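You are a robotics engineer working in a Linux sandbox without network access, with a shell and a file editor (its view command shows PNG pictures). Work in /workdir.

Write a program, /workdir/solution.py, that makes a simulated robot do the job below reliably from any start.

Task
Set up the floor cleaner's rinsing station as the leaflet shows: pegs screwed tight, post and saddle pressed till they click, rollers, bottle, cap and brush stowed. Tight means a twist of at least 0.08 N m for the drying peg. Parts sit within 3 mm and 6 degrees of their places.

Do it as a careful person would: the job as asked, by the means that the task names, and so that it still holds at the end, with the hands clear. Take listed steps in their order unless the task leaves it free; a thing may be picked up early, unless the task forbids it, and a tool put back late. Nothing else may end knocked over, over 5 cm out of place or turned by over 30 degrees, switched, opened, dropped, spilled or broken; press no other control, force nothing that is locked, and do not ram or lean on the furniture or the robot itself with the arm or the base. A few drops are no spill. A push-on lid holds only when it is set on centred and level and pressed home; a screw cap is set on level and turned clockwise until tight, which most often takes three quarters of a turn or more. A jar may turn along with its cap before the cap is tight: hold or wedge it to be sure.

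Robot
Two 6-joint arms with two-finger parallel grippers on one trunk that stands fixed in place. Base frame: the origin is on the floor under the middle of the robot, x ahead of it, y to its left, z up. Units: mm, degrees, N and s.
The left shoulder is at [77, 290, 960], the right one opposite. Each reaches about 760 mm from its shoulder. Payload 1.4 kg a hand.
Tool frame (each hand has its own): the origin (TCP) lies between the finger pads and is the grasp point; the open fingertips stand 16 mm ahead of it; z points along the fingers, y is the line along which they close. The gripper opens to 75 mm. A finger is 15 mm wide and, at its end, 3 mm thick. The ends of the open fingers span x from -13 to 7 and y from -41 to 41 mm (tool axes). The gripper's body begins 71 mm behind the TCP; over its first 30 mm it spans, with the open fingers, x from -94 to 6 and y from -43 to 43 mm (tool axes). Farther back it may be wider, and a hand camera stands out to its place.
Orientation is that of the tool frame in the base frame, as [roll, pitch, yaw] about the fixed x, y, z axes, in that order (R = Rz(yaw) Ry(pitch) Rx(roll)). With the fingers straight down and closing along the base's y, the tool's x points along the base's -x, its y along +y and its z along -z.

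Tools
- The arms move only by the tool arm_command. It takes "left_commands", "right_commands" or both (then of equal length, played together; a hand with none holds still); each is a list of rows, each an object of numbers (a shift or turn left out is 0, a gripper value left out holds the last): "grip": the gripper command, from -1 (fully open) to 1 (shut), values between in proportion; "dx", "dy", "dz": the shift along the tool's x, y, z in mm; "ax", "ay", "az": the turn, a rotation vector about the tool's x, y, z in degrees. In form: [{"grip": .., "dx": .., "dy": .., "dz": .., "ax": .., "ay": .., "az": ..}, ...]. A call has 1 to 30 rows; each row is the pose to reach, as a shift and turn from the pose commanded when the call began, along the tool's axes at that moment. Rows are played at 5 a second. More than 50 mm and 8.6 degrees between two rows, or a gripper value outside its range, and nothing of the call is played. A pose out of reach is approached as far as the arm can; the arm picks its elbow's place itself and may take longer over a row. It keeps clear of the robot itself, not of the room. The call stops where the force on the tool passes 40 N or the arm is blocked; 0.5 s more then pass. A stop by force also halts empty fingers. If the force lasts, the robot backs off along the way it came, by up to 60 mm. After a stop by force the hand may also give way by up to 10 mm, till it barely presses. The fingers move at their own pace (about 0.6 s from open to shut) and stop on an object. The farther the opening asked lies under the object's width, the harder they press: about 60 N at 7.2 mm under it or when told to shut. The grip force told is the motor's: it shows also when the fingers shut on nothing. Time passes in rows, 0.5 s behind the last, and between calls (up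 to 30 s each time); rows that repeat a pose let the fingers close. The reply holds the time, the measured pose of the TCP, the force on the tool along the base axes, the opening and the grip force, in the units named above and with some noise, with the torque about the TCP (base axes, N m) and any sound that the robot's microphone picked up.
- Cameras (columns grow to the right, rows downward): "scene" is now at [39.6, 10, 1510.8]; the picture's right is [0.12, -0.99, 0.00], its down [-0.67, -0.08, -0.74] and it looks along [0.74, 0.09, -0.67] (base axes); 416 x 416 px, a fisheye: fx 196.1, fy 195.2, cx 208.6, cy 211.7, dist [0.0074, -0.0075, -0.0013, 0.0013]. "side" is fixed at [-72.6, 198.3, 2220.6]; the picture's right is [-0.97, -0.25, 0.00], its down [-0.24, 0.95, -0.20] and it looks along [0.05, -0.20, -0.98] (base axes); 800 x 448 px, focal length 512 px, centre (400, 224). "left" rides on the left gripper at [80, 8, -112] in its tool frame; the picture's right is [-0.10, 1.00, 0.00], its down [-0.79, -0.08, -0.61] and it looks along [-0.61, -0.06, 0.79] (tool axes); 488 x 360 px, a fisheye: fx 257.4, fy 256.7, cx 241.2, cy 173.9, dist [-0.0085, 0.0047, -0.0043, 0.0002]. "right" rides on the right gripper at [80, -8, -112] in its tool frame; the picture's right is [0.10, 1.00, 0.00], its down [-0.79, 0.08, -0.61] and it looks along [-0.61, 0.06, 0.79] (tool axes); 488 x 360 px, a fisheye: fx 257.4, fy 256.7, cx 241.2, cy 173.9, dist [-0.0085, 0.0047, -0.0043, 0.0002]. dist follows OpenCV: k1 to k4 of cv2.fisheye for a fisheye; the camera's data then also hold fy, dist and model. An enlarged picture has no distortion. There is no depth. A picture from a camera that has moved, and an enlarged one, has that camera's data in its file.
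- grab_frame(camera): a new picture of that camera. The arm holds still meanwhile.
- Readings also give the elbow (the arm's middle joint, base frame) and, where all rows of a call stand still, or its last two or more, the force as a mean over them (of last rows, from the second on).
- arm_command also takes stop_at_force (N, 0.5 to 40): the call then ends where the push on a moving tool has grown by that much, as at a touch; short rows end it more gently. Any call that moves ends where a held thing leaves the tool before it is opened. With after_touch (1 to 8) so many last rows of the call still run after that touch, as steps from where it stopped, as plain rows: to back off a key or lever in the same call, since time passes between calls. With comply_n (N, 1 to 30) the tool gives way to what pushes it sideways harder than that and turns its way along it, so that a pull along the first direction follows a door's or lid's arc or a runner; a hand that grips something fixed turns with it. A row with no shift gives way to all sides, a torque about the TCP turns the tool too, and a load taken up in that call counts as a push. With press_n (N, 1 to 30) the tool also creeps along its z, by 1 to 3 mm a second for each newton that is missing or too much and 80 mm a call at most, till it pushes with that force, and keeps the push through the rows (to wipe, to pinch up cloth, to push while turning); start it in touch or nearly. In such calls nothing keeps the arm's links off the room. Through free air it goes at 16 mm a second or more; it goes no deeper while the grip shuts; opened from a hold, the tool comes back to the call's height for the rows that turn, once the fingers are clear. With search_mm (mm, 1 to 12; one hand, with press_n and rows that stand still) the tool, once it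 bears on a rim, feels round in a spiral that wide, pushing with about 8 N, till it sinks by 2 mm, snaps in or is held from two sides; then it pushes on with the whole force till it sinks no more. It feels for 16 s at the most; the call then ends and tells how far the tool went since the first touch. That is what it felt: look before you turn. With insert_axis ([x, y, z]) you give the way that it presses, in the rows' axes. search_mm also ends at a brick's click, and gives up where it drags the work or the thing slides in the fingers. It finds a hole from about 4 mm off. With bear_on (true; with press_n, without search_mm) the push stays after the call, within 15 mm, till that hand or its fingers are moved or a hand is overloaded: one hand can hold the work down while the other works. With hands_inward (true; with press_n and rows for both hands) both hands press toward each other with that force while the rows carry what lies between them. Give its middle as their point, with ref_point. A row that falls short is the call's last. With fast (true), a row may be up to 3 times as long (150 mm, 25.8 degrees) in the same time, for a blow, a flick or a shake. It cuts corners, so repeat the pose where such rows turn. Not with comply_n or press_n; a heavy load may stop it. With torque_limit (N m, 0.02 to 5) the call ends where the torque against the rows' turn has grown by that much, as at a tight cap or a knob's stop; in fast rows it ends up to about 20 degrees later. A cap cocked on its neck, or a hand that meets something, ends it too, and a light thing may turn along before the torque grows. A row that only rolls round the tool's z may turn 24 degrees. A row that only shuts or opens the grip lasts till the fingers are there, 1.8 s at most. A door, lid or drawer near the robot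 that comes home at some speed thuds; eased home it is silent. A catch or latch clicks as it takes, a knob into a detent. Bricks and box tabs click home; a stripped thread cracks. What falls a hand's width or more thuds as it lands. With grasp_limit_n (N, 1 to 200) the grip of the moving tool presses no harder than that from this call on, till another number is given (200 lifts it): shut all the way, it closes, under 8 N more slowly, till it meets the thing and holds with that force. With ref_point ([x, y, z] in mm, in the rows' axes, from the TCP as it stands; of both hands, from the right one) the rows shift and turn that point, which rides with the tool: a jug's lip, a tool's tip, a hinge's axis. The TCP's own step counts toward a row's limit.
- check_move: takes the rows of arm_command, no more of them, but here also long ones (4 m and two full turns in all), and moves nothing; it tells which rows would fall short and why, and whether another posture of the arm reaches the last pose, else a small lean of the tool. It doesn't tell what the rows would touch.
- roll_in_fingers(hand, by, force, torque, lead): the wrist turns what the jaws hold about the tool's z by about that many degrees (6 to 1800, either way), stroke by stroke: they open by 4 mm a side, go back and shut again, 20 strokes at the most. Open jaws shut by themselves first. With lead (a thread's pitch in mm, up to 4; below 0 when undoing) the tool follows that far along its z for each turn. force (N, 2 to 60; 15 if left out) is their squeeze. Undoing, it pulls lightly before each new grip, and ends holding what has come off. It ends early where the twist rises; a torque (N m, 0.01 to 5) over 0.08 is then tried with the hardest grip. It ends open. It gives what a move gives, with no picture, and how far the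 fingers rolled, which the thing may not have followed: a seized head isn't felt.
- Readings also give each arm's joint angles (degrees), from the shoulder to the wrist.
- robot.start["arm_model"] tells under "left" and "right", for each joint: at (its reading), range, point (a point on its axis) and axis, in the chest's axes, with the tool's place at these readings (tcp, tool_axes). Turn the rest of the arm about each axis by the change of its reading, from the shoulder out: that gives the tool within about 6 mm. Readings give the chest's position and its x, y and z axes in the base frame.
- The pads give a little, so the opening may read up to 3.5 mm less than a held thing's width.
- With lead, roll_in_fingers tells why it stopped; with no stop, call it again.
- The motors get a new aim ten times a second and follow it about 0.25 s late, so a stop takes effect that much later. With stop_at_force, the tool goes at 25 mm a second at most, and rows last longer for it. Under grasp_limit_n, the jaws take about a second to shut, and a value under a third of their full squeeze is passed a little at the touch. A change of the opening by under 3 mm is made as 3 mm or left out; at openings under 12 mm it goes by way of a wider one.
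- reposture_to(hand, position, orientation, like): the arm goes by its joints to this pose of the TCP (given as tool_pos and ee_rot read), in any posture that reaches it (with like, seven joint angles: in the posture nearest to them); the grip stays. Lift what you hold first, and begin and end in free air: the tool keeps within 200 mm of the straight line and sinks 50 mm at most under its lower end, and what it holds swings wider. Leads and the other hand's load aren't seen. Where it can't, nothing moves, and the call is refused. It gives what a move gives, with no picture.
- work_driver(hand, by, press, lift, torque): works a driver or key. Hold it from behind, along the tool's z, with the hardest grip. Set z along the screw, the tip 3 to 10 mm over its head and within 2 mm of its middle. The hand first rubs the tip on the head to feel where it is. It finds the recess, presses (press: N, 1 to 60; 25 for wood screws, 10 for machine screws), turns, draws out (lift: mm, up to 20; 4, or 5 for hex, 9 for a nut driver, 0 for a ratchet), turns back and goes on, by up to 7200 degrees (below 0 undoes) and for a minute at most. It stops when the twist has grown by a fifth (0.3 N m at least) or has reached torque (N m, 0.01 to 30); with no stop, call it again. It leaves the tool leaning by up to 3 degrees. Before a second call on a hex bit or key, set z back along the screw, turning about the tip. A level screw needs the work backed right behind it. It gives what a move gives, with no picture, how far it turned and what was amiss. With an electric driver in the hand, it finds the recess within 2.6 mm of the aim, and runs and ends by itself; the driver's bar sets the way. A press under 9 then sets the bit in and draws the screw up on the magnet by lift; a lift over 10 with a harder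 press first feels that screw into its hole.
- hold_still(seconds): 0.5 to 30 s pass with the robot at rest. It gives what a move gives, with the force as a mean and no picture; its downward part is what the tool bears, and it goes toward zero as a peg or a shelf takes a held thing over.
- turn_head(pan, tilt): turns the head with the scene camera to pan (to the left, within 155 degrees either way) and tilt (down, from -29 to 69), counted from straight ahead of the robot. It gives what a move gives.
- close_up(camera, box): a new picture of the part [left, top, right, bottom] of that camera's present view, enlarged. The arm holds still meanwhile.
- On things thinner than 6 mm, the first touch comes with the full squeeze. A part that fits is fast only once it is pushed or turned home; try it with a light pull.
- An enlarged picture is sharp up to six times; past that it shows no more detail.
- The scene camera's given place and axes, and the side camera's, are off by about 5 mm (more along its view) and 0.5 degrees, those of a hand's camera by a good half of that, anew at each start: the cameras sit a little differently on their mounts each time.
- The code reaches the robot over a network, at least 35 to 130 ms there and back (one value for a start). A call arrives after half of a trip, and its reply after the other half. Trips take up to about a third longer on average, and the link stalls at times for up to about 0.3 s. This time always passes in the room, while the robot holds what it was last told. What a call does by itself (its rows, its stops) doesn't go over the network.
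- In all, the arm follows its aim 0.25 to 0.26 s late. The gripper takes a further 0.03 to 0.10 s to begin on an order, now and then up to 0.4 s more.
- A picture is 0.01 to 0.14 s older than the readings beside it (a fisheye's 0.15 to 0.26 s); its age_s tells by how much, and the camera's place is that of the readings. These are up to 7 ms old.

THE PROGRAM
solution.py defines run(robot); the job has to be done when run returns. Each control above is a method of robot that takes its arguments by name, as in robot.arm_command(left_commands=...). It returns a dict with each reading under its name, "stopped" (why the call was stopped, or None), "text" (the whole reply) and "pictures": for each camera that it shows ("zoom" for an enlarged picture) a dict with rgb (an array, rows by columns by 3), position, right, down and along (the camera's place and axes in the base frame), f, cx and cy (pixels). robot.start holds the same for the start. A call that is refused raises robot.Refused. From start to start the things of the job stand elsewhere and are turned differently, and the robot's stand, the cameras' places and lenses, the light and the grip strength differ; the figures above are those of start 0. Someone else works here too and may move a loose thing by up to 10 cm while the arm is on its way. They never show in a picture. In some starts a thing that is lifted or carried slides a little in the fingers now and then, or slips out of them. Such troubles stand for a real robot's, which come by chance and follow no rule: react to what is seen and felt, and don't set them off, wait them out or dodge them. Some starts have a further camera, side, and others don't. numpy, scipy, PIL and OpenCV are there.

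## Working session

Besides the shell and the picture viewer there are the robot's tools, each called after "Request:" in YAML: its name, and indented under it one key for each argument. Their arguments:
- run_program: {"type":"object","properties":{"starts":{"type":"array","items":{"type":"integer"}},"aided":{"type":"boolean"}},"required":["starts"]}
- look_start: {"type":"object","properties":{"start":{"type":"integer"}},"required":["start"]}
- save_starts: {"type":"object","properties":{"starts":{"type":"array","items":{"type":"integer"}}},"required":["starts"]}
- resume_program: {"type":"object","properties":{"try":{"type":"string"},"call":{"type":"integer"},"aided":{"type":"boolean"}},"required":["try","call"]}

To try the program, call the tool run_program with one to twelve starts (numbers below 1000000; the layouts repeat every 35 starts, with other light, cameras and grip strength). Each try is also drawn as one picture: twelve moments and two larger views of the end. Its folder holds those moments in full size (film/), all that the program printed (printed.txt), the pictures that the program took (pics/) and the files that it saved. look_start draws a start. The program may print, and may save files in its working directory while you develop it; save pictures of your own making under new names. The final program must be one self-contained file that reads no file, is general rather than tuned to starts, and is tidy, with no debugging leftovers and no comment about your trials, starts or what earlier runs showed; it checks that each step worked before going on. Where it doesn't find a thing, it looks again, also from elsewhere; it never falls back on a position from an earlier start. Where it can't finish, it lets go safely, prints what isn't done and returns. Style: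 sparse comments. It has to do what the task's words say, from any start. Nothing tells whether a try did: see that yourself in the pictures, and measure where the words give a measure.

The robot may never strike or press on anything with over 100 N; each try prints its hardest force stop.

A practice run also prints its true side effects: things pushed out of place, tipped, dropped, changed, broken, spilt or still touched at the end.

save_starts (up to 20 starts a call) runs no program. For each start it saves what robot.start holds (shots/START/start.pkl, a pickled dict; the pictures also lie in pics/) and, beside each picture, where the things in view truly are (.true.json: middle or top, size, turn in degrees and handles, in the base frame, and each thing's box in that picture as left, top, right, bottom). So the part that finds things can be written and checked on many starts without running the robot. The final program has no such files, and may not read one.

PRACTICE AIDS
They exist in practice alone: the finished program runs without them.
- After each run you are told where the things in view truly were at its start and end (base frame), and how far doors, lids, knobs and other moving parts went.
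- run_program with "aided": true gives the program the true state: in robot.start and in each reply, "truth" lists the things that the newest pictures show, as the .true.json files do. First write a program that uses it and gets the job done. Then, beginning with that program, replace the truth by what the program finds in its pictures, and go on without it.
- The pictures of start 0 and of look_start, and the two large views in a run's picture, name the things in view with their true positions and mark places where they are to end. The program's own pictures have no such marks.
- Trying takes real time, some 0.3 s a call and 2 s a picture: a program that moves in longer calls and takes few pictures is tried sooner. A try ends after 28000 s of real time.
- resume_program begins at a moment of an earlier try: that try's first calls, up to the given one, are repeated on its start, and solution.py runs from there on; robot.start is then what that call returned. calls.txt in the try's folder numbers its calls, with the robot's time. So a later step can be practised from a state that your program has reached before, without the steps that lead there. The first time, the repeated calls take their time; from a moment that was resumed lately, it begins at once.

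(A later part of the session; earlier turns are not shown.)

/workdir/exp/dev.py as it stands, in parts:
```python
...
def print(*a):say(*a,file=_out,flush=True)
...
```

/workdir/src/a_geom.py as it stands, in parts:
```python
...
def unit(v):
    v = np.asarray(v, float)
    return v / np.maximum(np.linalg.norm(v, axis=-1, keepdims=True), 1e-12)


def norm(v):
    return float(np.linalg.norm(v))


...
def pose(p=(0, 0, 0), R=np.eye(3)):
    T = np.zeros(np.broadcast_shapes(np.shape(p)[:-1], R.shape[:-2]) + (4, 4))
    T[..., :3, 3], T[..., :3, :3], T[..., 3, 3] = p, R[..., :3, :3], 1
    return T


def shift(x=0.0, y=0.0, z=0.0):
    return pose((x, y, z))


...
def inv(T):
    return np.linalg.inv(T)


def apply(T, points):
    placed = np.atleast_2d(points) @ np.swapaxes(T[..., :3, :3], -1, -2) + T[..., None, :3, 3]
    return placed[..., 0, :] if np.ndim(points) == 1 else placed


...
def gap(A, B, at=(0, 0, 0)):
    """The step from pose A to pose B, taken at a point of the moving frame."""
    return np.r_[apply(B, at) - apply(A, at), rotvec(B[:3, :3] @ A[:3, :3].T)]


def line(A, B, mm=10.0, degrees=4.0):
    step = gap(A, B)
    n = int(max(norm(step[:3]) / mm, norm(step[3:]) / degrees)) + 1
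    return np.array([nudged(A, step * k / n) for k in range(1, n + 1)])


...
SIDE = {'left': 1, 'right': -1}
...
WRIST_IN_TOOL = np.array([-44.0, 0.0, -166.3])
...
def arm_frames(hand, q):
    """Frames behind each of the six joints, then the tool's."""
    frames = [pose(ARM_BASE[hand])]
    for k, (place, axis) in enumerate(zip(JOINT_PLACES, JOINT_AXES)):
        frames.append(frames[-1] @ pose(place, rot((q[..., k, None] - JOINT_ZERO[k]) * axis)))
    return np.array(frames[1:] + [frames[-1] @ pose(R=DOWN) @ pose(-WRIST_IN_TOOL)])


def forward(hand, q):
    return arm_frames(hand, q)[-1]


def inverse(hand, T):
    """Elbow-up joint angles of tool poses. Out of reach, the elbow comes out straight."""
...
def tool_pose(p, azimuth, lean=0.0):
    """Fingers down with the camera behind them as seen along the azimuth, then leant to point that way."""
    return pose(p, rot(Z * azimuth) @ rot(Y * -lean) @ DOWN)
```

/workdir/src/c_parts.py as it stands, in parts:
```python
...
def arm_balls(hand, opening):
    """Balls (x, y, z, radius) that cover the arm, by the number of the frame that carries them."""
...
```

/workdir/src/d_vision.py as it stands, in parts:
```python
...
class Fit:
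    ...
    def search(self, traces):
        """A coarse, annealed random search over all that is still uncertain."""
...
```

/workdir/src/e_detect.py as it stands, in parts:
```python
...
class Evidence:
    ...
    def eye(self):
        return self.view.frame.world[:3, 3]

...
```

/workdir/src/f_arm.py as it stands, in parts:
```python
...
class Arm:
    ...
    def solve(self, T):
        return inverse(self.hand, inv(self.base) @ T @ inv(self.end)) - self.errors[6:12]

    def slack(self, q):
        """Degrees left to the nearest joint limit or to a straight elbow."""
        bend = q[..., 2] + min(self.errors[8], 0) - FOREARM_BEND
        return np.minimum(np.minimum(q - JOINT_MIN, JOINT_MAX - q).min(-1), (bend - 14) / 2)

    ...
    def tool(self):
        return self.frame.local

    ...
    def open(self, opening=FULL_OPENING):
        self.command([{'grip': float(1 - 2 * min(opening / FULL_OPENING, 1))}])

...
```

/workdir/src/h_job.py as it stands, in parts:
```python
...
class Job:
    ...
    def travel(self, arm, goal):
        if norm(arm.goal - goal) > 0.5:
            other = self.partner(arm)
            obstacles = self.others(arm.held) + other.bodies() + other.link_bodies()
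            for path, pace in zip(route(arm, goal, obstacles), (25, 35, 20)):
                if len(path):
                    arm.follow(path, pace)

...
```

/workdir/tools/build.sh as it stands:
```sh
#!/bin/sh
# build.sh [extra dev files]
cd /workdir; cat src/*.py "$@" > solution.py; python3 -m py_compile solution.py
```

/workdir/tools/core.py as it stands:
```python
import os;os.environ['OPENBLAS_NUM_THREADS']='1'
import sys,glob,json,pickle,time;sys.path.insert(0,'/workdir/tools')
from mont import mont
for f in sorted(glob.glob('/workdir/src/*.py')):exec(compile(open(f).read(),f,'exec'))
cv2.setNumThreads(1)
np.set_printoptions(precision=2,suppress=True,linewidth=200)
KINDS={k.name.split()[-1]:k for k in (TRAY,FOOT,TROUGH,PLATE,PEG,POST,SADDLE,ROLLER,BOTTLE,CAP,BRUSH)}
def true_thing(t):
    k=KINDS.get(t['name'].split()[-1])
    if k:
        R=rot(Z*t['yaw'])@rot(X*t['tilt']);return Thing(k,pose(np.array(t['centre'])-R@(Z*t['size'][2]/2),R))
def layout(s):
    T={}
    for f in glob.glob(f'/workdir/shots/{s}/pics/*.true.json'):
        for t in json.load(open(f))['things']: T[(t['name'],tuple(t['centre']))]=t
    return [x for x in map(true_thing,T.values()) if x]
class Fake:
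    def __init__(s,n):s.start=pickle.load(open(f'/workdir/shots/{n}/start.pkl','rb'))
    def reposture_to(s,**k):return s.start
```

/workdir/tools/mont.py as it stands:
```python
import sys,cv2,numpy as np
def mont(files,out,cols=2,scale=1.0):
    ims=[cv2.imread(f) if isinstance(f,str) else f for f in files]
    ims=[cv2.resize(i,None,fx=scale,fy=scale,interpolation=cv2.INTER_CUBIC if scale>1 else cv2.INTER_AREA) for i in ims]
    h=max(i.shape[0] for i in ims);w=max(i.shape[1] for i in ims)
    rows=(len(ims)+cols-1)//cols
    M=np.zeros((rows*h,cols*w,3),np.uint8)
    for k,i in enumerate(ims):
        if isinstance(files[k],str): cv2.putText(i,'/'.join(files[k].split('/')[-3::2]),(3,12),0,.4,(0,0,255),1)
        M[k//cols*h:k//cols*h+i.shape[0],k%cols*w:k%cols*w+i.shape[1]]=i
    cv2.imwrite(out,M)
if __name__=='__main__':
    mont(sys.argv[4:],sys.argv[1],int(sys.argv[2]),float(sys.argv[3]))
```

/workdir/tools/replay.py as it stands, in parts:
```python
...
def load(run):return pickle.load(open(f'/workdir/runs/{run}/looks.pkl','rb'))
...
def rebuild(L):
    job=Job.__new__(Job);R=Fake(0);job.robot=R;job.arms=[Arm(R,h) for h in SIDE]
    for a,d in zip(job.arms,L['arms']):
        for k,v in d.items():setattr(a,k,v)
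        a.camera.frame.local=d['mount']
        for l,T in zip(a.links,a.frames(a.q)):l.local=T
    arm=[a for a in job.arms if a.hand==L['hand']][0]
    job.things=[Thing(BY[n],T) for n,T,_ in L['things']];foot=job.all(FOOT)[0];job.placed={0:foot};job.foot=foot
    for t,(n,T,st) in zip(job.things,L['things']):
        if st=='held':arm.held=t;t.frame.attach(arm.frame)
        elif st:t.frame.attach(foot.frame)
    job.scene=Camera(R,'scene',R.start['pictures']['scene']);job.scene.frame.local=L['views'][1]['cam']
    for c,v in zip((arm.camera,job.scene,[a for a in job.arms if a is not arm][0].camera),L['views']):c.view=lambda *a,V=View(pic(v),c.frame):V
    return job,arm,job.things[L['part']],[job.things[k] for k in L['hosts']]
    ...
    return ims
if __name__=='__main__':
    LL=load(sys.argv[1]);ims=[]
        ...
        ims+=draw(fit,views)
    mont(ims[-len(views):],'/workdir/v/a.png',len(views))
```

```bash
cd /workdir && for s in 14 15 16 19; do echo "== $s"; grep -B4 -m2 "fingers missed" runs/016_start$s/dev.txt | grep -v confirm | cut -c1-200; done; cat > /tmp/t.py <<'E'
from replay import *
for s in (14,15,16,19):
    LL=load(f'016_start{s}');L=LL[-1];job,arm,part,hosts=rebuild(L)
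    print(s,part.kind.name,arm.hand,'q',arm.q.round(1),'goal',arm.goal.round(1),'part in tool',apply(inv(arm.tool),part.middle),arm.tool[:3,2],arm.opening,'final q',arm.solve(arm.tool@shift(z=65)).round())
E
sed -i 's/for k in list(KINDS.values())+\[SOCKET\]/for k in list(KINDS.values())+[SOCKET,LEAFLET]/; s/job.placed={0:foot}/job.placed={0:foot};job.foot=foot/' tools/replay.py; ./py /tmp/t.py
```

```text
== 14
STEP 10 measuring cap 789
 look60 [794] t1210 r cap ok caH82 caS66 d [2.0, -4.3, -0.0, -0.0, -0.0, -0.5] arm [0.9, 1.3, 0.6] 0.3 host [] cpu0.2
   [797] right hand out of reach, approached as far as the arm can: row 5 (row 5: the arm would meet the robot's body; short by 12.0 mm and 0.0 degrees)
Looking again: the fingers missed the measuring cap
--
 find38 [816] 2 measuring cap 135/54/67/100 [ 312. -408.  755.] [ 0. -0.  1.] err 4 cpu2
STEP 10 measuring cap 816
 look61 [821] t1253 r cap ok caH82 caS72 d [2.1, -4.4, 0.0, 0.1, -0.0, -0.6] arm [-0.3, 2.8, -1.5] 0.4 host [] cpu0.2
Looking again: the fingers missed the measuring cap
== 15
STEP 3 drying peg 203
   [206] right hand out of reach, approached as far as the arm can: row 7 (row 7: the arm would meet the robot's body; short by 6.0 mm and 1.0 degrees)
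 look24 [208] t322 r peg ok peH77 peS75 d [-0.4, -2.4, 0.4, -0.1, 0.0, 3.7] arm [0.1, 3.3, -1.4] 0.5 host [] cpu0.2
Looking again: the fingers missed the drying peg
--
 find38 [233] 2 drying peg 93/44/68/96 [ 254. -333.  790.] [0. 0. 1.] err 4 cpu2
STEP 3 drying peg 233
 look25 [238] t364 r peg ok peS76 d [-0.2, -2.5, 0.0, -0.0, 0.0, 0.1] arm [-0.5, -0.7, 1.1] 0.2 host [] cpu0.1
Looking again: the fingers missed the drying peg
== 16
STEP 1 rinsing trough 99
 look14 [103] t190 l trough ok trH63 trS55 d [-6.1, -1.1, -1.4, 0.4, -2.9, -0.1] arm [4.0, -0.9, 0.2] 0.6 host [] cpu0.2
   [106] left hand out of reach, approached as far as the arm can: row 2 (row 2: the arm would meet the robot's body; short by 10.0 mm and 0.0 degrees)
Looking again: the fingers missed the rinsing trough
--
 find44 [124] 2 rinsing trough 112/47/55/97 [227. 235. 765.] [-0.01  0.01  1.  ] err 3 cpu3
STEP 1 rinsing trough 124
 look15 [128] t224 l trough ok trH59 trS60 d [-7.1, -1.5, -3.4, 0.0, 0.4, 0.0] arm [-1.9, 0.0, -1.3] 0.4 host [] cpu0.2
Looking again: the fingers missed the rinsing trough
== 19
STEP 10 measuring cap 696
 look56 [700] t1172 r cap ok caH82 caS70 d [0.4, -1.5, -0.2, -0.0, -0.0, 0.1] arm [0.4, 0.7, 2.0] 0.2 host [] cpu0.2
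   [703] right hand out of reach, approached as far as the arm can: row 1 (row 1: the arm would meet the robot's body; short by 3.0 mm and 0.0 degrees)
Looking again: the fingers missed the measuring cap
--
 find38 [721] 2 measuring cap 139/56/69/100 [ 287. -286.  756.] [0. 0. 1.] err 8 cpu2
STEP 10 measuring cap 721
 look57 [725] t1206 r cap ok caH83 caS74 d [0.4, -1.7, -0.1, 0.0, 0.0, -0.1] arm [-0.3, -0.1, -0.1] 0.0 host [] cpu0.2
Looking again: the fingers missed the measuring cap
14 measuring cap right q [-31.  -15.2 141.9  29.3   3.2  17.9] goal [-28.1  -4.7 146.3  17.6   9.   23.8] part in tool [ 11.36  36.51 123.68] [ 0.33 -0.17 -0.93] 55.0 final q [-31.  -0. 146.  10.   3.  17.]
15 drying peg right q [-38.4   6.8 125.4  40.3 -34.4 -27.9] goal [ -9.  -30.6 149.7  41.    0.1  -1.1] part in tool [180.8  104.64 -39.78] [-0.28 -0.53 -0.8 ] 38.1 final q [-46.  15. 131.  22. -33. -19.]
16 rinsing trough left q [  7.  -12.9 128.3  47.2  -1.8 -63.6] goal [-19.9 -13.5 148.3  41.3 -10.3 -71.9] part in tool [ -37.53 -180.62  133.15] [ 0.3   0.01 -0.95] 74.8 final q [  7.  -3. 135.  31.  -2. -63.]
19 measuring cap right q [-36.  -25.8 144.6  24.2  15.2  50.7] goal [-13.9  -9.6 154.2  20.6  24.9  55.8] part in tool [ 33.08 210.21 110.9 ] [ 0.65 -0.14 -0.74] 55.1 final q [-32.  -9. 146.   5.  13.  47.]
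```

```bash
cd /workdir && sed -n '/STEP 5/,$p' runs/016_start47/dev.txt | grep -v confirm | cut -c1-190 | head -60; echo; grep -B9 -m1 "left the tool" runs/016_start17/dev.txt | cut -c1-150
```

```text
STEP 5 parking post 500
 look42 [504] t885 l post ok poH78 poS60 d [4.3, -2.2, -2.1, -0.3, 0.7, 0.1] arm [-1.6, -1.1, 1.5] 0.6 host [] cpu0.2
 look43 [521] t906 l post* NO poH73 poS69 d [0.0, 0.0, 0.0, 0.0, 0.0, 0.0] arm [0.3, -0.4, -0.1] 0.1 host [0.0] cpu0.3
 look44 [525] t909 l post* NO poH72 poS71 d [0.0, 0.0, 0.0, 0.0, 0.0, 0.0] arm [0.0, 0.0, 0.0] 0.0 host [0.0] cpu0.3
 look45 [530] t914 l post ok poH73 poS65 d [1.8, -5.3, 0.0, -0.2, -0.1, 0.4] arm [1.2, -2.2, -0.5] 0.3 host [] cpu0.1
 look46 [535] t920 l post ok poH73 poS69 d [-0.1, -0.2, 0.1, 0.1, 0.2, 0.2] arm [-1.3, -1.5, -2.5] 0.4 host [] cpu0.2
 look47 [550] t941 l post* ok foH68 foS59 poH74 poS57 d [-0.5, -0.8, 0.1, 1.5, 0.3, 1.1] arm [-0.5, -3.2, -0.1] 0.3 host [0.1] cpu0.5
 look48 [557] t947 l post* ok foH68 foS58 poH72 poS59 d [-0.0, 0.1, 0.3, -0.1, 0.2, -0.0] arm [-1.2, -0.6, 0.5] 0.1 host [0.3] cpu0.5
   [563] left hand out of reach, approached as far as the arm can: row 5 (row 5: the arm would meet the robot's body; short by 3.0 mm and 0.0 degrees)
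   level 14 height 17.1 [ 0.69 -0.29] [-1.  -3.8  0.2]
   wiggled, height 17.1
 look49 [569] t962 l post* ok foH67 foS61 poH73 poS60 d [0.0, 0.1, 0.0, -0.1, 0.1, -0.1] arm [0.8, 0.8, -0.5] 0.1 host [0.2] cpu0.6
 look50 [576] t967 l post* ok foH68 foS56 poH72 poS60 d [0.0, -0.0, -0.1, 0.0, -0.0, 0.0] arm [0.5, -0.3, -0.1] 0.1 host [0.2] cpu0.6
   level 14 height 17.9 [-0.4 -0.4] [-0.6  0.8  0. ]
   wiggled, height 17.6
 look51 [590] t984 l post* ok foH67 foS60 poH72 poS61 d [0.0, 0.1, -0.1, -0.1, -0.0, -0.1] arm [0.4, 0.3, -0.0] 0.1 host [0.2] cpu0.6
 look52 [596] t989 l post* ok foH69 foS56 poH73 poS60 d [0.0, -0.1, 0.0, 0.0, -0.0, 0.1] arm [-0.4, -0.4, -0.0] 0.1 host [0.2] cpu0.6
   level 14 height 19.3 [0.28 0.13] [-0.4  1.7 -0.1]
   wiggled, height 18.3
Looking again: the parking post does not go in
STEP 5 parking post 615
 look53 [621] t1025 l post* ok foH67 foS61 poH72 poS55 d [1.6, 0.5, 0.9, -0.9, 3.1, -0.4] arm [0.4, 0.6, 0.3] 0.1 host [0.2] cpu0.6
 look54 [627] t1030 l post* ok foH67 foS57 poH73 poS59 d [-0.1, -0.1, 0.5, -0.0, 0.2, 0.2] arm [-1.8, -1.4, -0.0] 0.3 host [0.2] cpu0.6
   level 14 height 20.8 [-0.46 -0.97] [ 0.  -0.5  0.8]
   wiggled, height 22.3
 look55 [639] t1045 l post* ok foH67 foS61 poH72 poS55 d [0.0, 0.1, -0.3, -0.1, -0.2, -0.2] arm [-0.2, 0.7, -0.2] 0.2 host [0.2] cpu0.6
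 look56 [646] t1051 l post* ok foH68 foS56 poH72 poS59 d [-0.1, -0.5, 0.3, 0.4, 0.1, 0.2] arm [-0.3, -0.1, 0.4] 0.4 host [0.2] cpu0.5
   level 14 height 20.1 [ 0.41 -0.74] [-0.3  0.5  0.3]
   wiggled, height 17.6
 look57 [657] t1065 l post* ok foH69 foS60 poH71 poS56 d [0.2, 0.4, -0.4, -0.3, -0.1, -0.2] arm [1.5, 0.3, 0.0] 0.2 host [0.2] cpu0.6
 look58 [664] t1070 l post* ok foH68 foS56 poH73 poS56 d [0.0, 0.0, -0.1, -0.0, 0.0, 0.0] arm [0.7, 0.1, -0.6] 0.1 host [0.2] cpu0.6
   level 14 height 16.9 [-0.47 -0.34] [ 0.6 -2.4  1.1]
   level -3 height 10.2 [-0.49 -0.2 ] [ 0.9 -0.7  0. ]
   wiggled, height 10.2
Looking again: the parking post does not go in
Looking again: the parking post lies awkwardly in the fingers
Looking again: the parking post lies awkwardly in the fingers
Looking again: the parking post lies awkwardly in the fingers
Looking again: the parking post lies awkwardly in the fingers
   [685] right hand out of reach, approached as far as the arm can: row 1 (row 1: the arm would meet the other arm; short by 6.0 mm and 0.0 degrees)
Not done: parking post, parking saddle, roller, roller, bottle, measuring cap, brush
VERDICT 0.5/0 1.9/0 0.6/0 1.5/0 362.5/90 495.5/90 255.4/0 408.8/0 212.2/0 327.4/0 428.3/0 t1105 cpu133

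   stroke -70 0 twist 0.07 [ 1.9  2.9  3.3  0.7 -0.9  0.5] [-2.6 -5.1  0.2] 17.0 36.9 
   stroke -175 0 twist 0.05 [ 2.8  2.6  2.9  0.8 -0.1  0.7] [-1.5 -3.5  0.6] 17.0 34.7 
   stroke -280 1 twist 0.34 [ 0.5  3.4  0.3 -0.2  0.3  1.5] [-3.6 -6.5 -0.2] 17.0 36.7 
   stroke -385 1 twist 0.22 [13.9 -1.   4.3  1.1 -1.8 -0.4] [8.3 4.4 0.4] 15.0 34.3 
   stroke -490 1 twist 0.20 [12.2 -2.9  0.1  0.5 -1.1  0.2] [ 0.4 -3.9 -0.3] 15.4 31.9 
   stroke -595 1 twist 0.13 [16.1 -5.5  4.1  0.8 -2.1 -1.1] [ 1.  -3.1  0.2] 14.6 34.7 
   stroke -700 1 twist 0.17 [16.3 -8.2  3.5  0.4 -1.9 -1.1] [ 2.5 -3.5  0.2] 14.4 33.9 
   stroke -805 1 twist -0.01 [ 15.  -10.6   0.4  -0.4  -1.4  -1.4] [ -5.4 -12.8   0.1] 14.2 31.9 
   stroke -910 1 twist 0.45 [ 11.9 -15.3   0.5  -0.8  -1.4  -1.7] [ 7.3 -0.3 -0.2] 14.1 30.9 
   [449] STOPPED stopped in row 18 (right hand): the held thing left the tool; the commanded pose is now the measured one
```

```bash
cd /workdir && cat > exp/e7.py <<'E'

import pickle
def run(robot):
    job=Job(robot)
    for a in job.arms:job.travel(a,a.parking)
    rng=np.random.default_rng(int(abs(robot.start['left_tool_pos'][0])*10));D=[]
    for arm in job.arms:
        job.travel(arm,arm.solve(tool_pose((380,250*SIDE[arm.hand],950),0)));H=forward(arm.hand,arm.aim);n=0
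        while n<200:
            q=rng.uniform((-95,-45,100,-70,-65,-115),(95,50,170,85,65,115));T=forward(arm.hand,q);w=apply(T,WRIST_IN_TOOL)
            if not(745<T[2,3]<1000 and T[0,3]>100 and w[0]<150 and T[2,2]<-.3):continue
            d=unit(rng.uniform((.5,-.3,-.1),(1,.3,.5)));P=pose(np.linspace(174,0,30)[:,None]*d)@T
            if arm.slack(inverse(arm.hand,P)).min()<3:continue
            rows=[dict(zip(('dx','dy','dz','ax','ay','az'),map(float,gap(np.eye(4),S)))) for S in inv(H)@P]
            try:r=robot.check_move(**{arm.hand+'_commands':rows})
            except robot.Refused as e:r={'text':str(e)}
            D.append((arm.hand,P,r['text']));n+=1
        job.travel(arm,arm.parking)
    pickle.dump(D,open('body.pkl','wb'))
E
tools/build.sh exp/e7.py
```

```text
(no output)
```

Request:
run_program:
  starts: [0,1]
  aided: true

```text
start 0: the program ran to its end; ended at 57 s after 408 calls; force stops 0; side effects: none; picture: runs/017_start0/film.png
truly, at the start (base frame, mm): station foot middle [422.0, 8.0, 765.0], turned -92.0 degrees; rinsing trough middle [326.0, 301.0, 765.0], turned -87.0 degrees; scrubbing plate middle [418.0, 306.0, 770.0], turned -87.0 degrees; long roller middle [608.0, -124.0, 809.0], turned 88.0 degrees; long roller middle [555.0, -391.0, 813.0], turned -5.0 degrees; small floor wash bottle middle [448.0, -286.0, 803.0], turned -128.0 degrees; measuring cap middle [356.0, -356.0, 755.0], turned 143.0 degrees; cleaning brush middle [468.0, -365.0, 811.0], turned -90.0 degrees; parking post middle [555.0, 241.0, 759.0], turned -9.0 degrees; parking saddle middle [530.0, 374.0, 760.0], turned 40.0 degrees; drying peg middle [362.0, -224.0, 790.0], turned -90.0 degrees; drying peg middle [362.0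, -290.0, 790.0], turned -90.0 degrees; parts tray middle [444.0, 308.0, 746.0], turned -87.0 degrees; parts tray middle [467.0, -315.0, 752.0], turned -90.0 degrees
truly, at the end (base frame, mm): station foot middle [422.0, 8.0, 765.0], turned -92.0 degrees; rinsing trough middle [326.0, 301.0, 765.0], turned -87.0 degrees; scrubbing plate middle [418.0, 306.0, 770.0], turned -87.0 degrees; long roller middle [608.0, -124.0, 809.0], turned 88.0 degrees; long roller middle [555.0, -391.0, 813.0], turned -5.0 degrees; small floor wash bottle middle [448.0, -286.0, 803.0], turned -128.0 degrees; measuring cap middle [356.0, -356.0, 755.0], turned 143.0 degrees; cleaning brush middle [468.0, -365.0, 811.0], turned -90.0 degrees; parking post middle [555.0, 241.0, 759.0], turned -9.0 degrees; parking saddle middle [530.0, 374.0, 760.0], turned 40.0 degrees; drying peg middle [362.0, -224.0, 790.0], turned -90.0 degrees; drying peg middle [362.0, -290.0, 790.0], turned -90.0 degrees; parts tray middle [444.0, 308.0, 746.0], turned -87.0 degrees

start 1: the program ran to its end; ended at 40 s after 408 calls; force stops 0; side effects: none; picture: runs/017_start1/film.png
truly, at the start (base frame, mm): station foot middle [371.0, 40.0, 765.0], turned 162.0 degrees; rinsing trough middle [298.0, 436.0, 765.0], turned 86.0 degrees; scrubbing plate middle [371.0, 412.0, 770.0], turned -97.0 degrees; long roller middle [626.0, -228.0, 809.0], turned -79.0 degrees; long roller middle [490.0, -333.0, 813.0], turned -88.0 degrees; small floor wash bottle middle [404.0, -203.0, 803.0], turned -90.0 degrees; measuring cap middle [364.0, -269.0, 755.0], turned -169.0 degrees; cleaning brush middle [404.0, -315.0, 811.0], turned -90.0 degrees; parking post middle [502.0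, 347.0, 759.0], turned -166.0 degrees; parking saddle middle [533.0, 418.0, 760.0], turned -86.0 degrees; drying peg middle [297.0, -175.0, 790.0], turned -90.0 degrees; drying peg middle [297.0, -241.0, 790.0], turned -90.0 degrees; parts tray middle [402.0, -265.0, 752.0], turned -90.0 degrees; parts tray middle [397.0, 409.0, 746.0], turned -97.0 degrees; leaflet middle [739.0, 80.0, 873.0], turned -104.0 degrees
truly, at the end (base frame, mm): station foot middle [371.0, 40.0, 765.0], turned 162.0 degrees; rinsing trough middle [298.0, 436.0, 765.0], turned 86.0 degrees; scrubbing plate middle [371.0, 412.0, 770.0], turned -97.0 degrees; long roller middle [626.0, -228.0, 809.0], turned -79.0 degrees; long roller middle [490.0, -333.0, 813.0], turned -88.0 degrees; small floor wash bottle middle [404.0, -203.0, 803.0], turned -90.0 degrees; measuring cap middle [364.0, -269.0, 755.0], turned -169.0 degrees; cleaning brush middle [404.0, -315.0, 811.0], turned -90.0 degrees; parking post middle [502.0, 347.0, 759.0], turned -166.0 degrees; parking saddle middle [533.0, 418.0, 760.0], turned -86.0 degrees; drying peg middle [297.0, -175.0, 790.0], turned -90.0 degrees; drying peg middle [297.0, -241.0, 790.0], turned -90.0 degrees; parts tray middle [397.0, 409.0, 746.0], turned -97.0 degrees
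```

```bash
cd /workdir && ./py -c "
import pickle
D=pickle.load(open('runs/017_start0/body.pkl','rb'))
for h,P,t in D[:6]:print(P[-1][:3,3].round(),t[:420],'\n')"
```

```text
[202. 288. 851.] left hand would fall short: row 26, 27, 28, 29, 30 (row 26: the arm would meet the robot's body; short by 7.0 mm and 0.0 degrees; no clear posture reaches the last pose from here; it does with the tool turned by [2.0, 11.0, -10.0] degrees about the base axes) 

[122. 622. 944.] every row is in reach 

[170. -36. 836.] left hand would fall short: row 17, 18, 19, 20, 21, 22, 23, 24, 25, 26, 27, 28, 29, 30 (row 17: the arm would meet the robot's body; short by 5.0 mm and 0.0 degrees; no clear posture reaches the last pose from here) 

[157. 294. 812.] left hand would fall short: row 15, 16, 17, 18, 19, 20, 21, 22, 23, 24, 25, 26, 27, 28, 29, 30 (row 15: the arm would meet the robot's body; short by 9.0 mm and 0.0 degrees; no clear posture reaches the last pose from here) 

[120. 307. 888.] left hand would fall short: row 7, 8, 9, 10, 11, 12, 13, 14, 15, 16, 17, 18, 19, 20, 21, 22, 23, 24, 25, 26, 27, 28, 29, 30 (row 7: the arm would meet the robot's body; short by 5.0 mm and 0.0 degrees; no clear posture reaches the last pose from here) 

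[159. 676. 927.] every row is in reach 
```

```bash
cd /workdir && cat > tools/body.py <<'E'
from core import *
import re
B=[];FREE=[];why=collections.Counter()
for s in (0,1):
    for h,P,t in pickle.load(open(f'/workdir/runs/017_start{s}/body.pkl','rb')):
        m=re.search(r'\(row (\d+): ([^;]*);',t);q=inverse(h,P)
        if not m:
            why[t[:30]]+=1
            if 'every row' in t:FREE+=[(h,x) for x in q[::-4]]
            continue
        why[m[2]]+=1;k=int(m[1])-1
        if k>0:
            FREE+=[(h,x) for x in q[:k][::-4]]
            if 'body' in m[2]:B.append((h,q[k],s))
def balls(h,q,opening=75):
    F=arm_frames(h,q);b=arm_balls(h,opening);return np.vstack([np.c_[apply(F[k],v[:,:3])*(1,SIDE[h],1),v[:,3]] for k,v in b.items()])
if __name__=='__main__':
    print(why,len(B),len(FREE))
    FB=np.vstack([balls(h,q)[-21:] for h,q in FREE]);ims=[]
    for z in (780,820,860,900,940,980):
        im=np.zeros((400,1000,3),'u1')
        for x,y,zz,r in FB:
            if abs(zz-z)<r:cv2.circle(im,(int(y+300),int(x+100)),int(math.sqrt(r*r-(zz-z)**2)),(255,255,255),-1)
        for x in range(-100,300,50):cv2.line(im,(0,x+100),(999,x+100),(0,0,255));cv2.putText(im,str(x),(0,x+98),0,.5,(0,160,0),2)
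        for y in range(-300,700,100):cv2.line(im,(y+300,0),(y+300,399),(0,0,255));cv2.putText(im,str(y),(y+302,30),0,.5,(0,160,0),2)
        cv2.putText(im,f'z {z}',(400,390),0,.7,(255,0,0),2);ims.append(im)
    mont(ims,'/workdir/v/a.png',2,.7)
E
./py tools/body.py
```

```text
Counter({"the arm would meet the robot's body": 446, 'every row is in reach': 346, 'joint 4 at its end (1 is at the shoulder)': 7, 'the arm would meet the other arm': 1}) 441 4769
```

View /workdir/v/a.png

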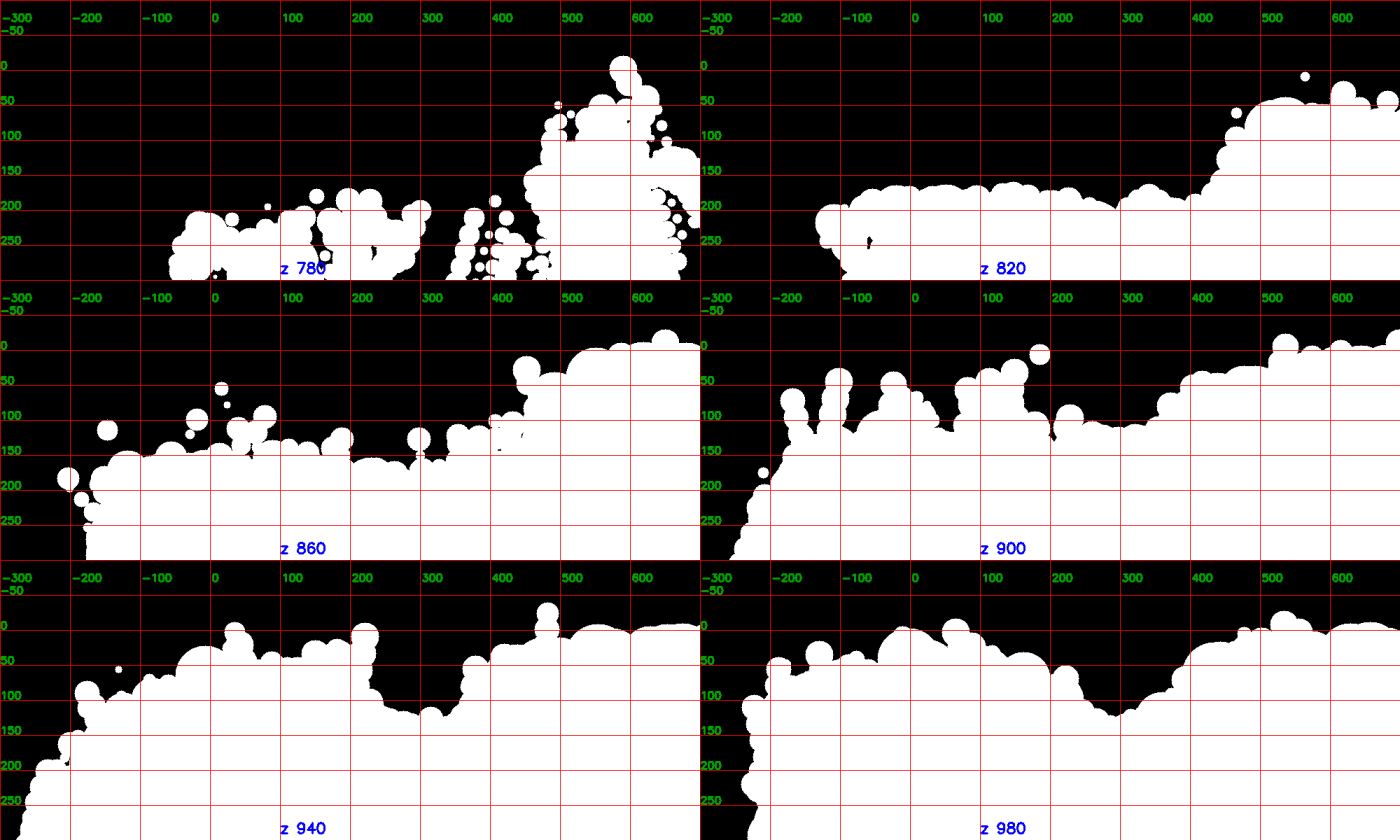

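```bash
cd /workdir && cat > /tmp/t.py <<'E'
from body import *
from scipy.optimize import least_squares
def fr(L):
    return np.array([arm_frames(x[0],x[1]) for x in L]),np.array([SIDE[x[0]] for x in L])
FB,SB=fr(B);FF,SF=fr(FREE)
def sd(d):return np.linalg.norm(np.maximum(d,0),axis=-1)+np.minimum(d.max(-1),0)
def body(p,b):
    x,y,z=np.moveaxis(p,-1,0);y=abs(y)
    return np.stack([sd(np.stack([x-b[0],y-b[1],z-b[2]],-1)),sd(np.stack([abs(x-60)-b[3],abs(y-300)-b[4],z-b[5]],-1)),sd(np.stack([np.hypot(x-60,y-300)-b[6],z-b[7]],-1))],-1)
def dist(F,v,full=0):
    S=v[8:].reshape(-1,4);d=body(apply(F[:,6],S[:,:3]),v)-S[:,3,None]
    return d if full else d.min((1,2))
b0=[150,420,855,40,100,880,45,990]
PB=np.array([balls(h,q) for h,q,_ in B]);PF=np.array([balls(h,q) for h,q in FREE[::3]])
f=lambda P,b:(body(P[...,:3],b).min(-1)-P[...,3]).min(1)
r=least_squares(lambda b:np.r_[f(PB,b),np.minimum(f(PF,b),0)],b0,loss='soft_l1',f_scale=3);print(r.x,np.percentile(f(PB,r.x),[0,5,25,50,75,95,99,100]))
for S in ([[-44,0,-166,45],[-44,0,-80,60],[0,0,0,30],[80,0,-112,25]],[[-44,0,-166,45],[-44,0,-120,45],[-44,0,-80,60],[-20,0,-40,40],[0,0,0,30],[80,0,-112,25]],
          [[-44,0,-166,45],[-44,0,-120,45],[-80,35,-80,20],[-80,-35,-80,20],[-7,35,-80,20],[-7,-35,-80,20],[0,40,0,10],[0,-40,0,10],[80,0,-112,25]]):
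    v0=np.r_[b0,np.ravel(S)].astype(float)
    r=least_squares(lambda v:np.r_[dist(FB,v),np.minimum(dist(FF,v),0),.05*(v-v0)],v0,loss='soft_l1',f_scale=3,max_nfev=80)
    print(r.x[:8].round(),r.x[8:].reshape(-1,4).round().tolist(),np.percentile(dist(FB,r.x),[0,5,25,50,75,95,99,100]));d=dist(FB,r.x,1);print(np.bincount(d.reshape(len(d),-1).argmin(1),minlength=d[0].size).reshape(-1,3).T)
d=dist(FB,r.x)
for k in np.argsort(-d)[:8]:print('%.0f'%d[k],B[k][0],B[k][1].round(),FB[k,6,:3,3].round(),FB[k,5,:3,3].round())
E
time ./py /tmp/t.py
```

```text
[158.73 429.47 853.24  37.75  83.44 878.65  54.93 999.72] [-17.08 -10.88  -3.08   0.6    3.78   9.68  17.09  35.15]
[ 157.  425.  849.   34.   81.  874.   52. 1001.] [[-43.0, -0.0, -161.0, 40.0], [-36.0, -1.0, -60.0, 71.0], [-10.0, 11.0, -8.0, 40.0], [84.0, 1.0, -114.0, 21.0]] [-27.82 -12.19  -3.14   1.49   6.39  15.44  25.4   31.56]
[[ 20 154  47  85]
 [  0   0   1   9]
 [  3  36   0  86]]
[ 157.  425.  849.   35.   82.  875.   53. 1002.] [[-41.0, 1.0, -170.0, 37.0], [-45.0, -3.0, -131.0, 36.0], [-36.0, -1.0, -59.0, 70.0], [-21.0, 1.0, -39.0, 42.0], [-10.0, 11.0, -8.0, 41.0], [84.0, 1.0, -114.0, 20.0]] [-28.29 -12.19  -3.14   1.36   6.34  15.39  24.2   31.49]
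[[ 10  10 154   0  47  85]
 [  0   0   0   0   1   9]
 [  2   0  37   0   0  86]]
[ 153.  425.  850.   33.   82.  875.   49. 1004.] [[-44.0, 2.0, -170.0, 40.0], [-41.0, -2.0, -126.0, 39.0], [-74.0, 47.0, -57.0, 28.0], [-79.0, -45.0, -58.0, 27.0], [-6.0, 43.0, -53.0, 30.0], [-6.0, -39.0, -54.0, 34.0], [-3.0, 31.0, 2.0, 25.0], [-4.0, -32.0, 3.0, 22.0], [85.0, 1.0, -117.0, 22.0]] [-17.66  -6.87  -2.48   0.54   3.43  11.65  23.84  31.15]
[[16  5 49 42 32 24 30 22 84]
 [ 0  0  0  0  0  0  1  0  9]
 [ 1  0 10  7 13 11  0  1 84]]
31 right [-45. -17. 138.  70.  52.   2.] [ 227. -283.  971.] [ 181. -419. 1065.]
29 left [-69.  -6. 132.  84.  38.  10.] [181. 256. 969.] [ 128.  123. 1064.]
26 right [ 71.  43. 107.  68. -64.  34.] [298. -96. 898.] [165.  12. 915.]
24 left [ 73.  -7. 150.  66. -67.   4.] [230. 331. 963.] [102. 441. 996.]
24 left [-46.  -9. 147.  73.  61.   4.] [211. 352. 967.] [ 164.  193. 1015.]
23 right [ 53.  44. 149. -68. -39.  47.] [ 367. -111.  766.] [220. -89. 854.]
21 left [ 65.  15. 134.  67. -54. -14.] [228. 359. 913.] [153. 501. 974.]
19 left [ 47. -14. 151.  62. -67.   6.] [229. 254. 965.] [ 158.  404. 1007.]
real	0m41.692s
user	0m41.053s
sys	0m0.500s
```

```bash
cd /workdir && cat > /tmp/t.py <<'E'
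from body import *
from scipy.optimize import least_squares
def fr(L):return np.array([arm_frames(x[0],x[1]) for x in L])
FB=fr(B);FF=fr(FREE)
def sd(*d):d=np.array(d);return np.linalg.norm(np.maximum(d,0),axis=0)+np.minimum(d.max(0),0)
def spheres(v):
    S=v[7:].reshape(-1,4);return np.vstack([S[1:3]*(1,0,1,1),S[3:],S[3:]*(1,-1,1,1)]),S[:1]*(1,0,1,1)
def dist(F,v,full=0):
    S,W=spheres(v);p=np.concatenate([apply(F[:,6],S[:,:3]),apply(F[:,3],W[:,:3])],1);x,y,z=np.moveaxis(p,-1,0);y=abs(y);a,b,c=np.moveaxis(apply(inv(F[:,1]),p),-1,0)
    d=np.stack([sd(x-v[0],y-v[1],z-v[2]),sd(np.hypot(x-60,y-300)-v[3],z-v[4]),sd(np.hypot(a-v[6],b)-v[5],-c)],-1)-np.r_[S[:,3],W[:,3]][:,None]
    return d if full else d.min((1,2))
for S in ([[68,0,-74,40],[-44,0,-166,45],[85,0,-117,22],[-76,46,-57,28],[-6,41,-53,32],[-3,31,2,24]],[[68,0,-74,40],[-44,0,-166,45],[85,0,-117,22],[-76,46,-57,28],[-6,41,-53,32],[-3,31,2,24],[-44,5,-120,35],[-40,40,-25,20]]):
    v0=np.r_[153,425,850,50,1000,35,0,np.ravel(S)].astype(float)
    r=least_squares(lambda v:np.r_[dist(FB,v),np.minimum(dist(FF,v),0),.1*(v-v0)],v0,loss='soft_l1',f_scale=4,max_nfev=60)
    print(r.x[:7].round(),r.x[7:].reshape(-1,4).round().tolist(),np.percentile(dist(FB,r.x),[0,5,25,50,75,95,99,100]));d=dist(FB,r.x,1);print(np.bincount(d.reshape(len(d),-1).argmin(1),minlength=d[0].size).reshape(-1,3).T)
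    d=dist(FB,r.x);print([np.median([x for x,b in zip(d,B) if b[2]==s and b[0]==h]).round(1) for s in(0,1) for h in SIDE])
    for k in np.argsort(-d)[:5]:print('%.0f'%d[k],B[k][0],B[k][1].round(),FB[k,6,:3,3].round(),FB[k,5,:3,3].round())
    print('stuck',dist(fr([('right',np.array([-31.,0,146,10,3,17])),('right',np.array([-38.4,6.8,125.4,40.3,-34.4,-27.9]))]),r.x))
E
time ./py /tmp/t.py; cat tools/plantest.py
```

```text
[149. 424. 849.  42. 998.  16.  21.] [[70.0, -0.0, -76.0, 38.0], [-39.0, 0.0, -166.0, 45.0], [82.0, -0.0, -120.0, 26.0], [-78.0, 48.0, -59.0, 29.0], [-11.0, 38.0, -55.0, 39.0], [-4.0, 32.0, 2.0, 26.0]] [-15.87  -7.02  -2.33   0.22   3.51   9.78  17.5   26.28]
[[19 93 46 37 27 42 23 23  2]
 [ 0 54  9  6  0  6  5  0  0]
 [ 1 37  2  5  0  1  3  0  0]]
[np.float64(0.2), np.float64(-0.2), np.float64(0.8), np.float64(0.1)]
26 right [ 53.  44. 149. -68. -39.  47.] [ 367. -111.  766.] [220. -89. 854.]
22 right [ 46. -42. 159.  42. -52. -58.] [ 233. -275.  895.] [ 140. -217. 1027.]
21 left [-42. -20. 147.  43.  59.  34.] [267. 290. 928.] [ 191.  182. 1038.]
20 right [ 47. -22. 145.  52. -43. -44.] [ 225. -256.  902.] [ 173. -179. 1047.]
19 right [ 48. -15. 152.  42. -44. -49.] [ 218. -263.  859.] [ 169. -180. 1001.]
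stuck [21.46 88.65]
[151. 425. 851.  44. 999.  17.  21.] [[71.0, -0.0, -76.0, 36.0], [-38.0, -0.0, -170.0, 42.0], [82.0, 0.0, -120.0, 24.0], [-80.0, 50.0, -60.0, 25.0], [-10.0, 39.0, -56.0, 36.0], [-3.0, 33.0, 3.0, 23.0], [-47.0, 0.0, -140.0, 35.0], [-36.0, 43.0, -35.0, 24.0]] [-15.8   -6.68  -2.32   0.19   3.26   9.98  17.83  24.16]
[[14 93 43 34 27  4  5 38 23 22  0  5  3]
 [ 0 53  9  6  0  0  0  6  5  0  0  0  0]
 [ 1 39  2  5  0  0  0  1  3  0  0  0  0]]
[np.float64(0.2), np.float64(-0.1), np.float64(0.6), np.float64(0.1)]
24 right [ 53.  44. 149. -68. -39.  47.] [ 367. -111.  766.] [220. -89. 854.]
23 right [ 46. -42. 159.  42. -52. -58.] [ 233. -275.  895.] [ 140. -217. 1027.]
21 left [-42. -20. 147.  43.  59.  34.] [267. 290. 928.] [ 191.  182. 1038.]
20 right [ 47. -22. 145.  52. -43. -44.] [ 225. -256.  902.] [ 173. -179. 1047.]
19 right [ 48. -15. 152.  42. -44. -49.] [ 218. -263.  859.] [ 169. -180. 1001.]
stuck [21.19 88.25]
from core import *
for s in map(int,sys.argv[1:]):
    th=layout(s);R=Fake(s);arms=[Arm(R,h) for h in SIDE];t0=time.time()
    trays=[t for t in th if t.kind is TRAY];done={0:[t for t in th if t.kind is FOOT][0]};out=[]
    for n,(kind,host,off) in STEPS.items():
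        seat=done[host].pose@pose(off)
        c=[t for t in th if t.kind is kind and t not in done.values()]
        if not c:p=Thing(kind,seat);th.append(p);done[n]=p;continue
        p=c[0];o=kind.name.split()[-1][:4]+':'
        for k in range(4):
            try:arm,g,spot=next_move(arms,p,seat,trays,[t for t in th if t is not p])
            except Trouble as e:o+='FAIL';break
            o+=f"{arm.hand[0].upper()}{angle_between(-Z,(p.pose@g.tool)[:3,2]):.0f}"+('r' if g.rolled else '')+('>' if spot is not None else '')
            if spot is None:break
            p.frame.local=spot
        p.frame.local=seat;done[n]=p
        if 'FAIL' not in o:o+='(%.0f)'%grasp_costs(arm,kind,seat,grasp_table([tuple(g)]),kind.entry+HOVER,[t for t in th if t is not p]).min()
        out.append(o)
    print(s,done[0].middle[:2].round(),round(heading(done[0].pose[:3,0])),' '.join(out),'%.0fs'%(time.time()-t0),flush=True)
real	0m16.384s
user	0m14.068s
sys	0m2.281s
```

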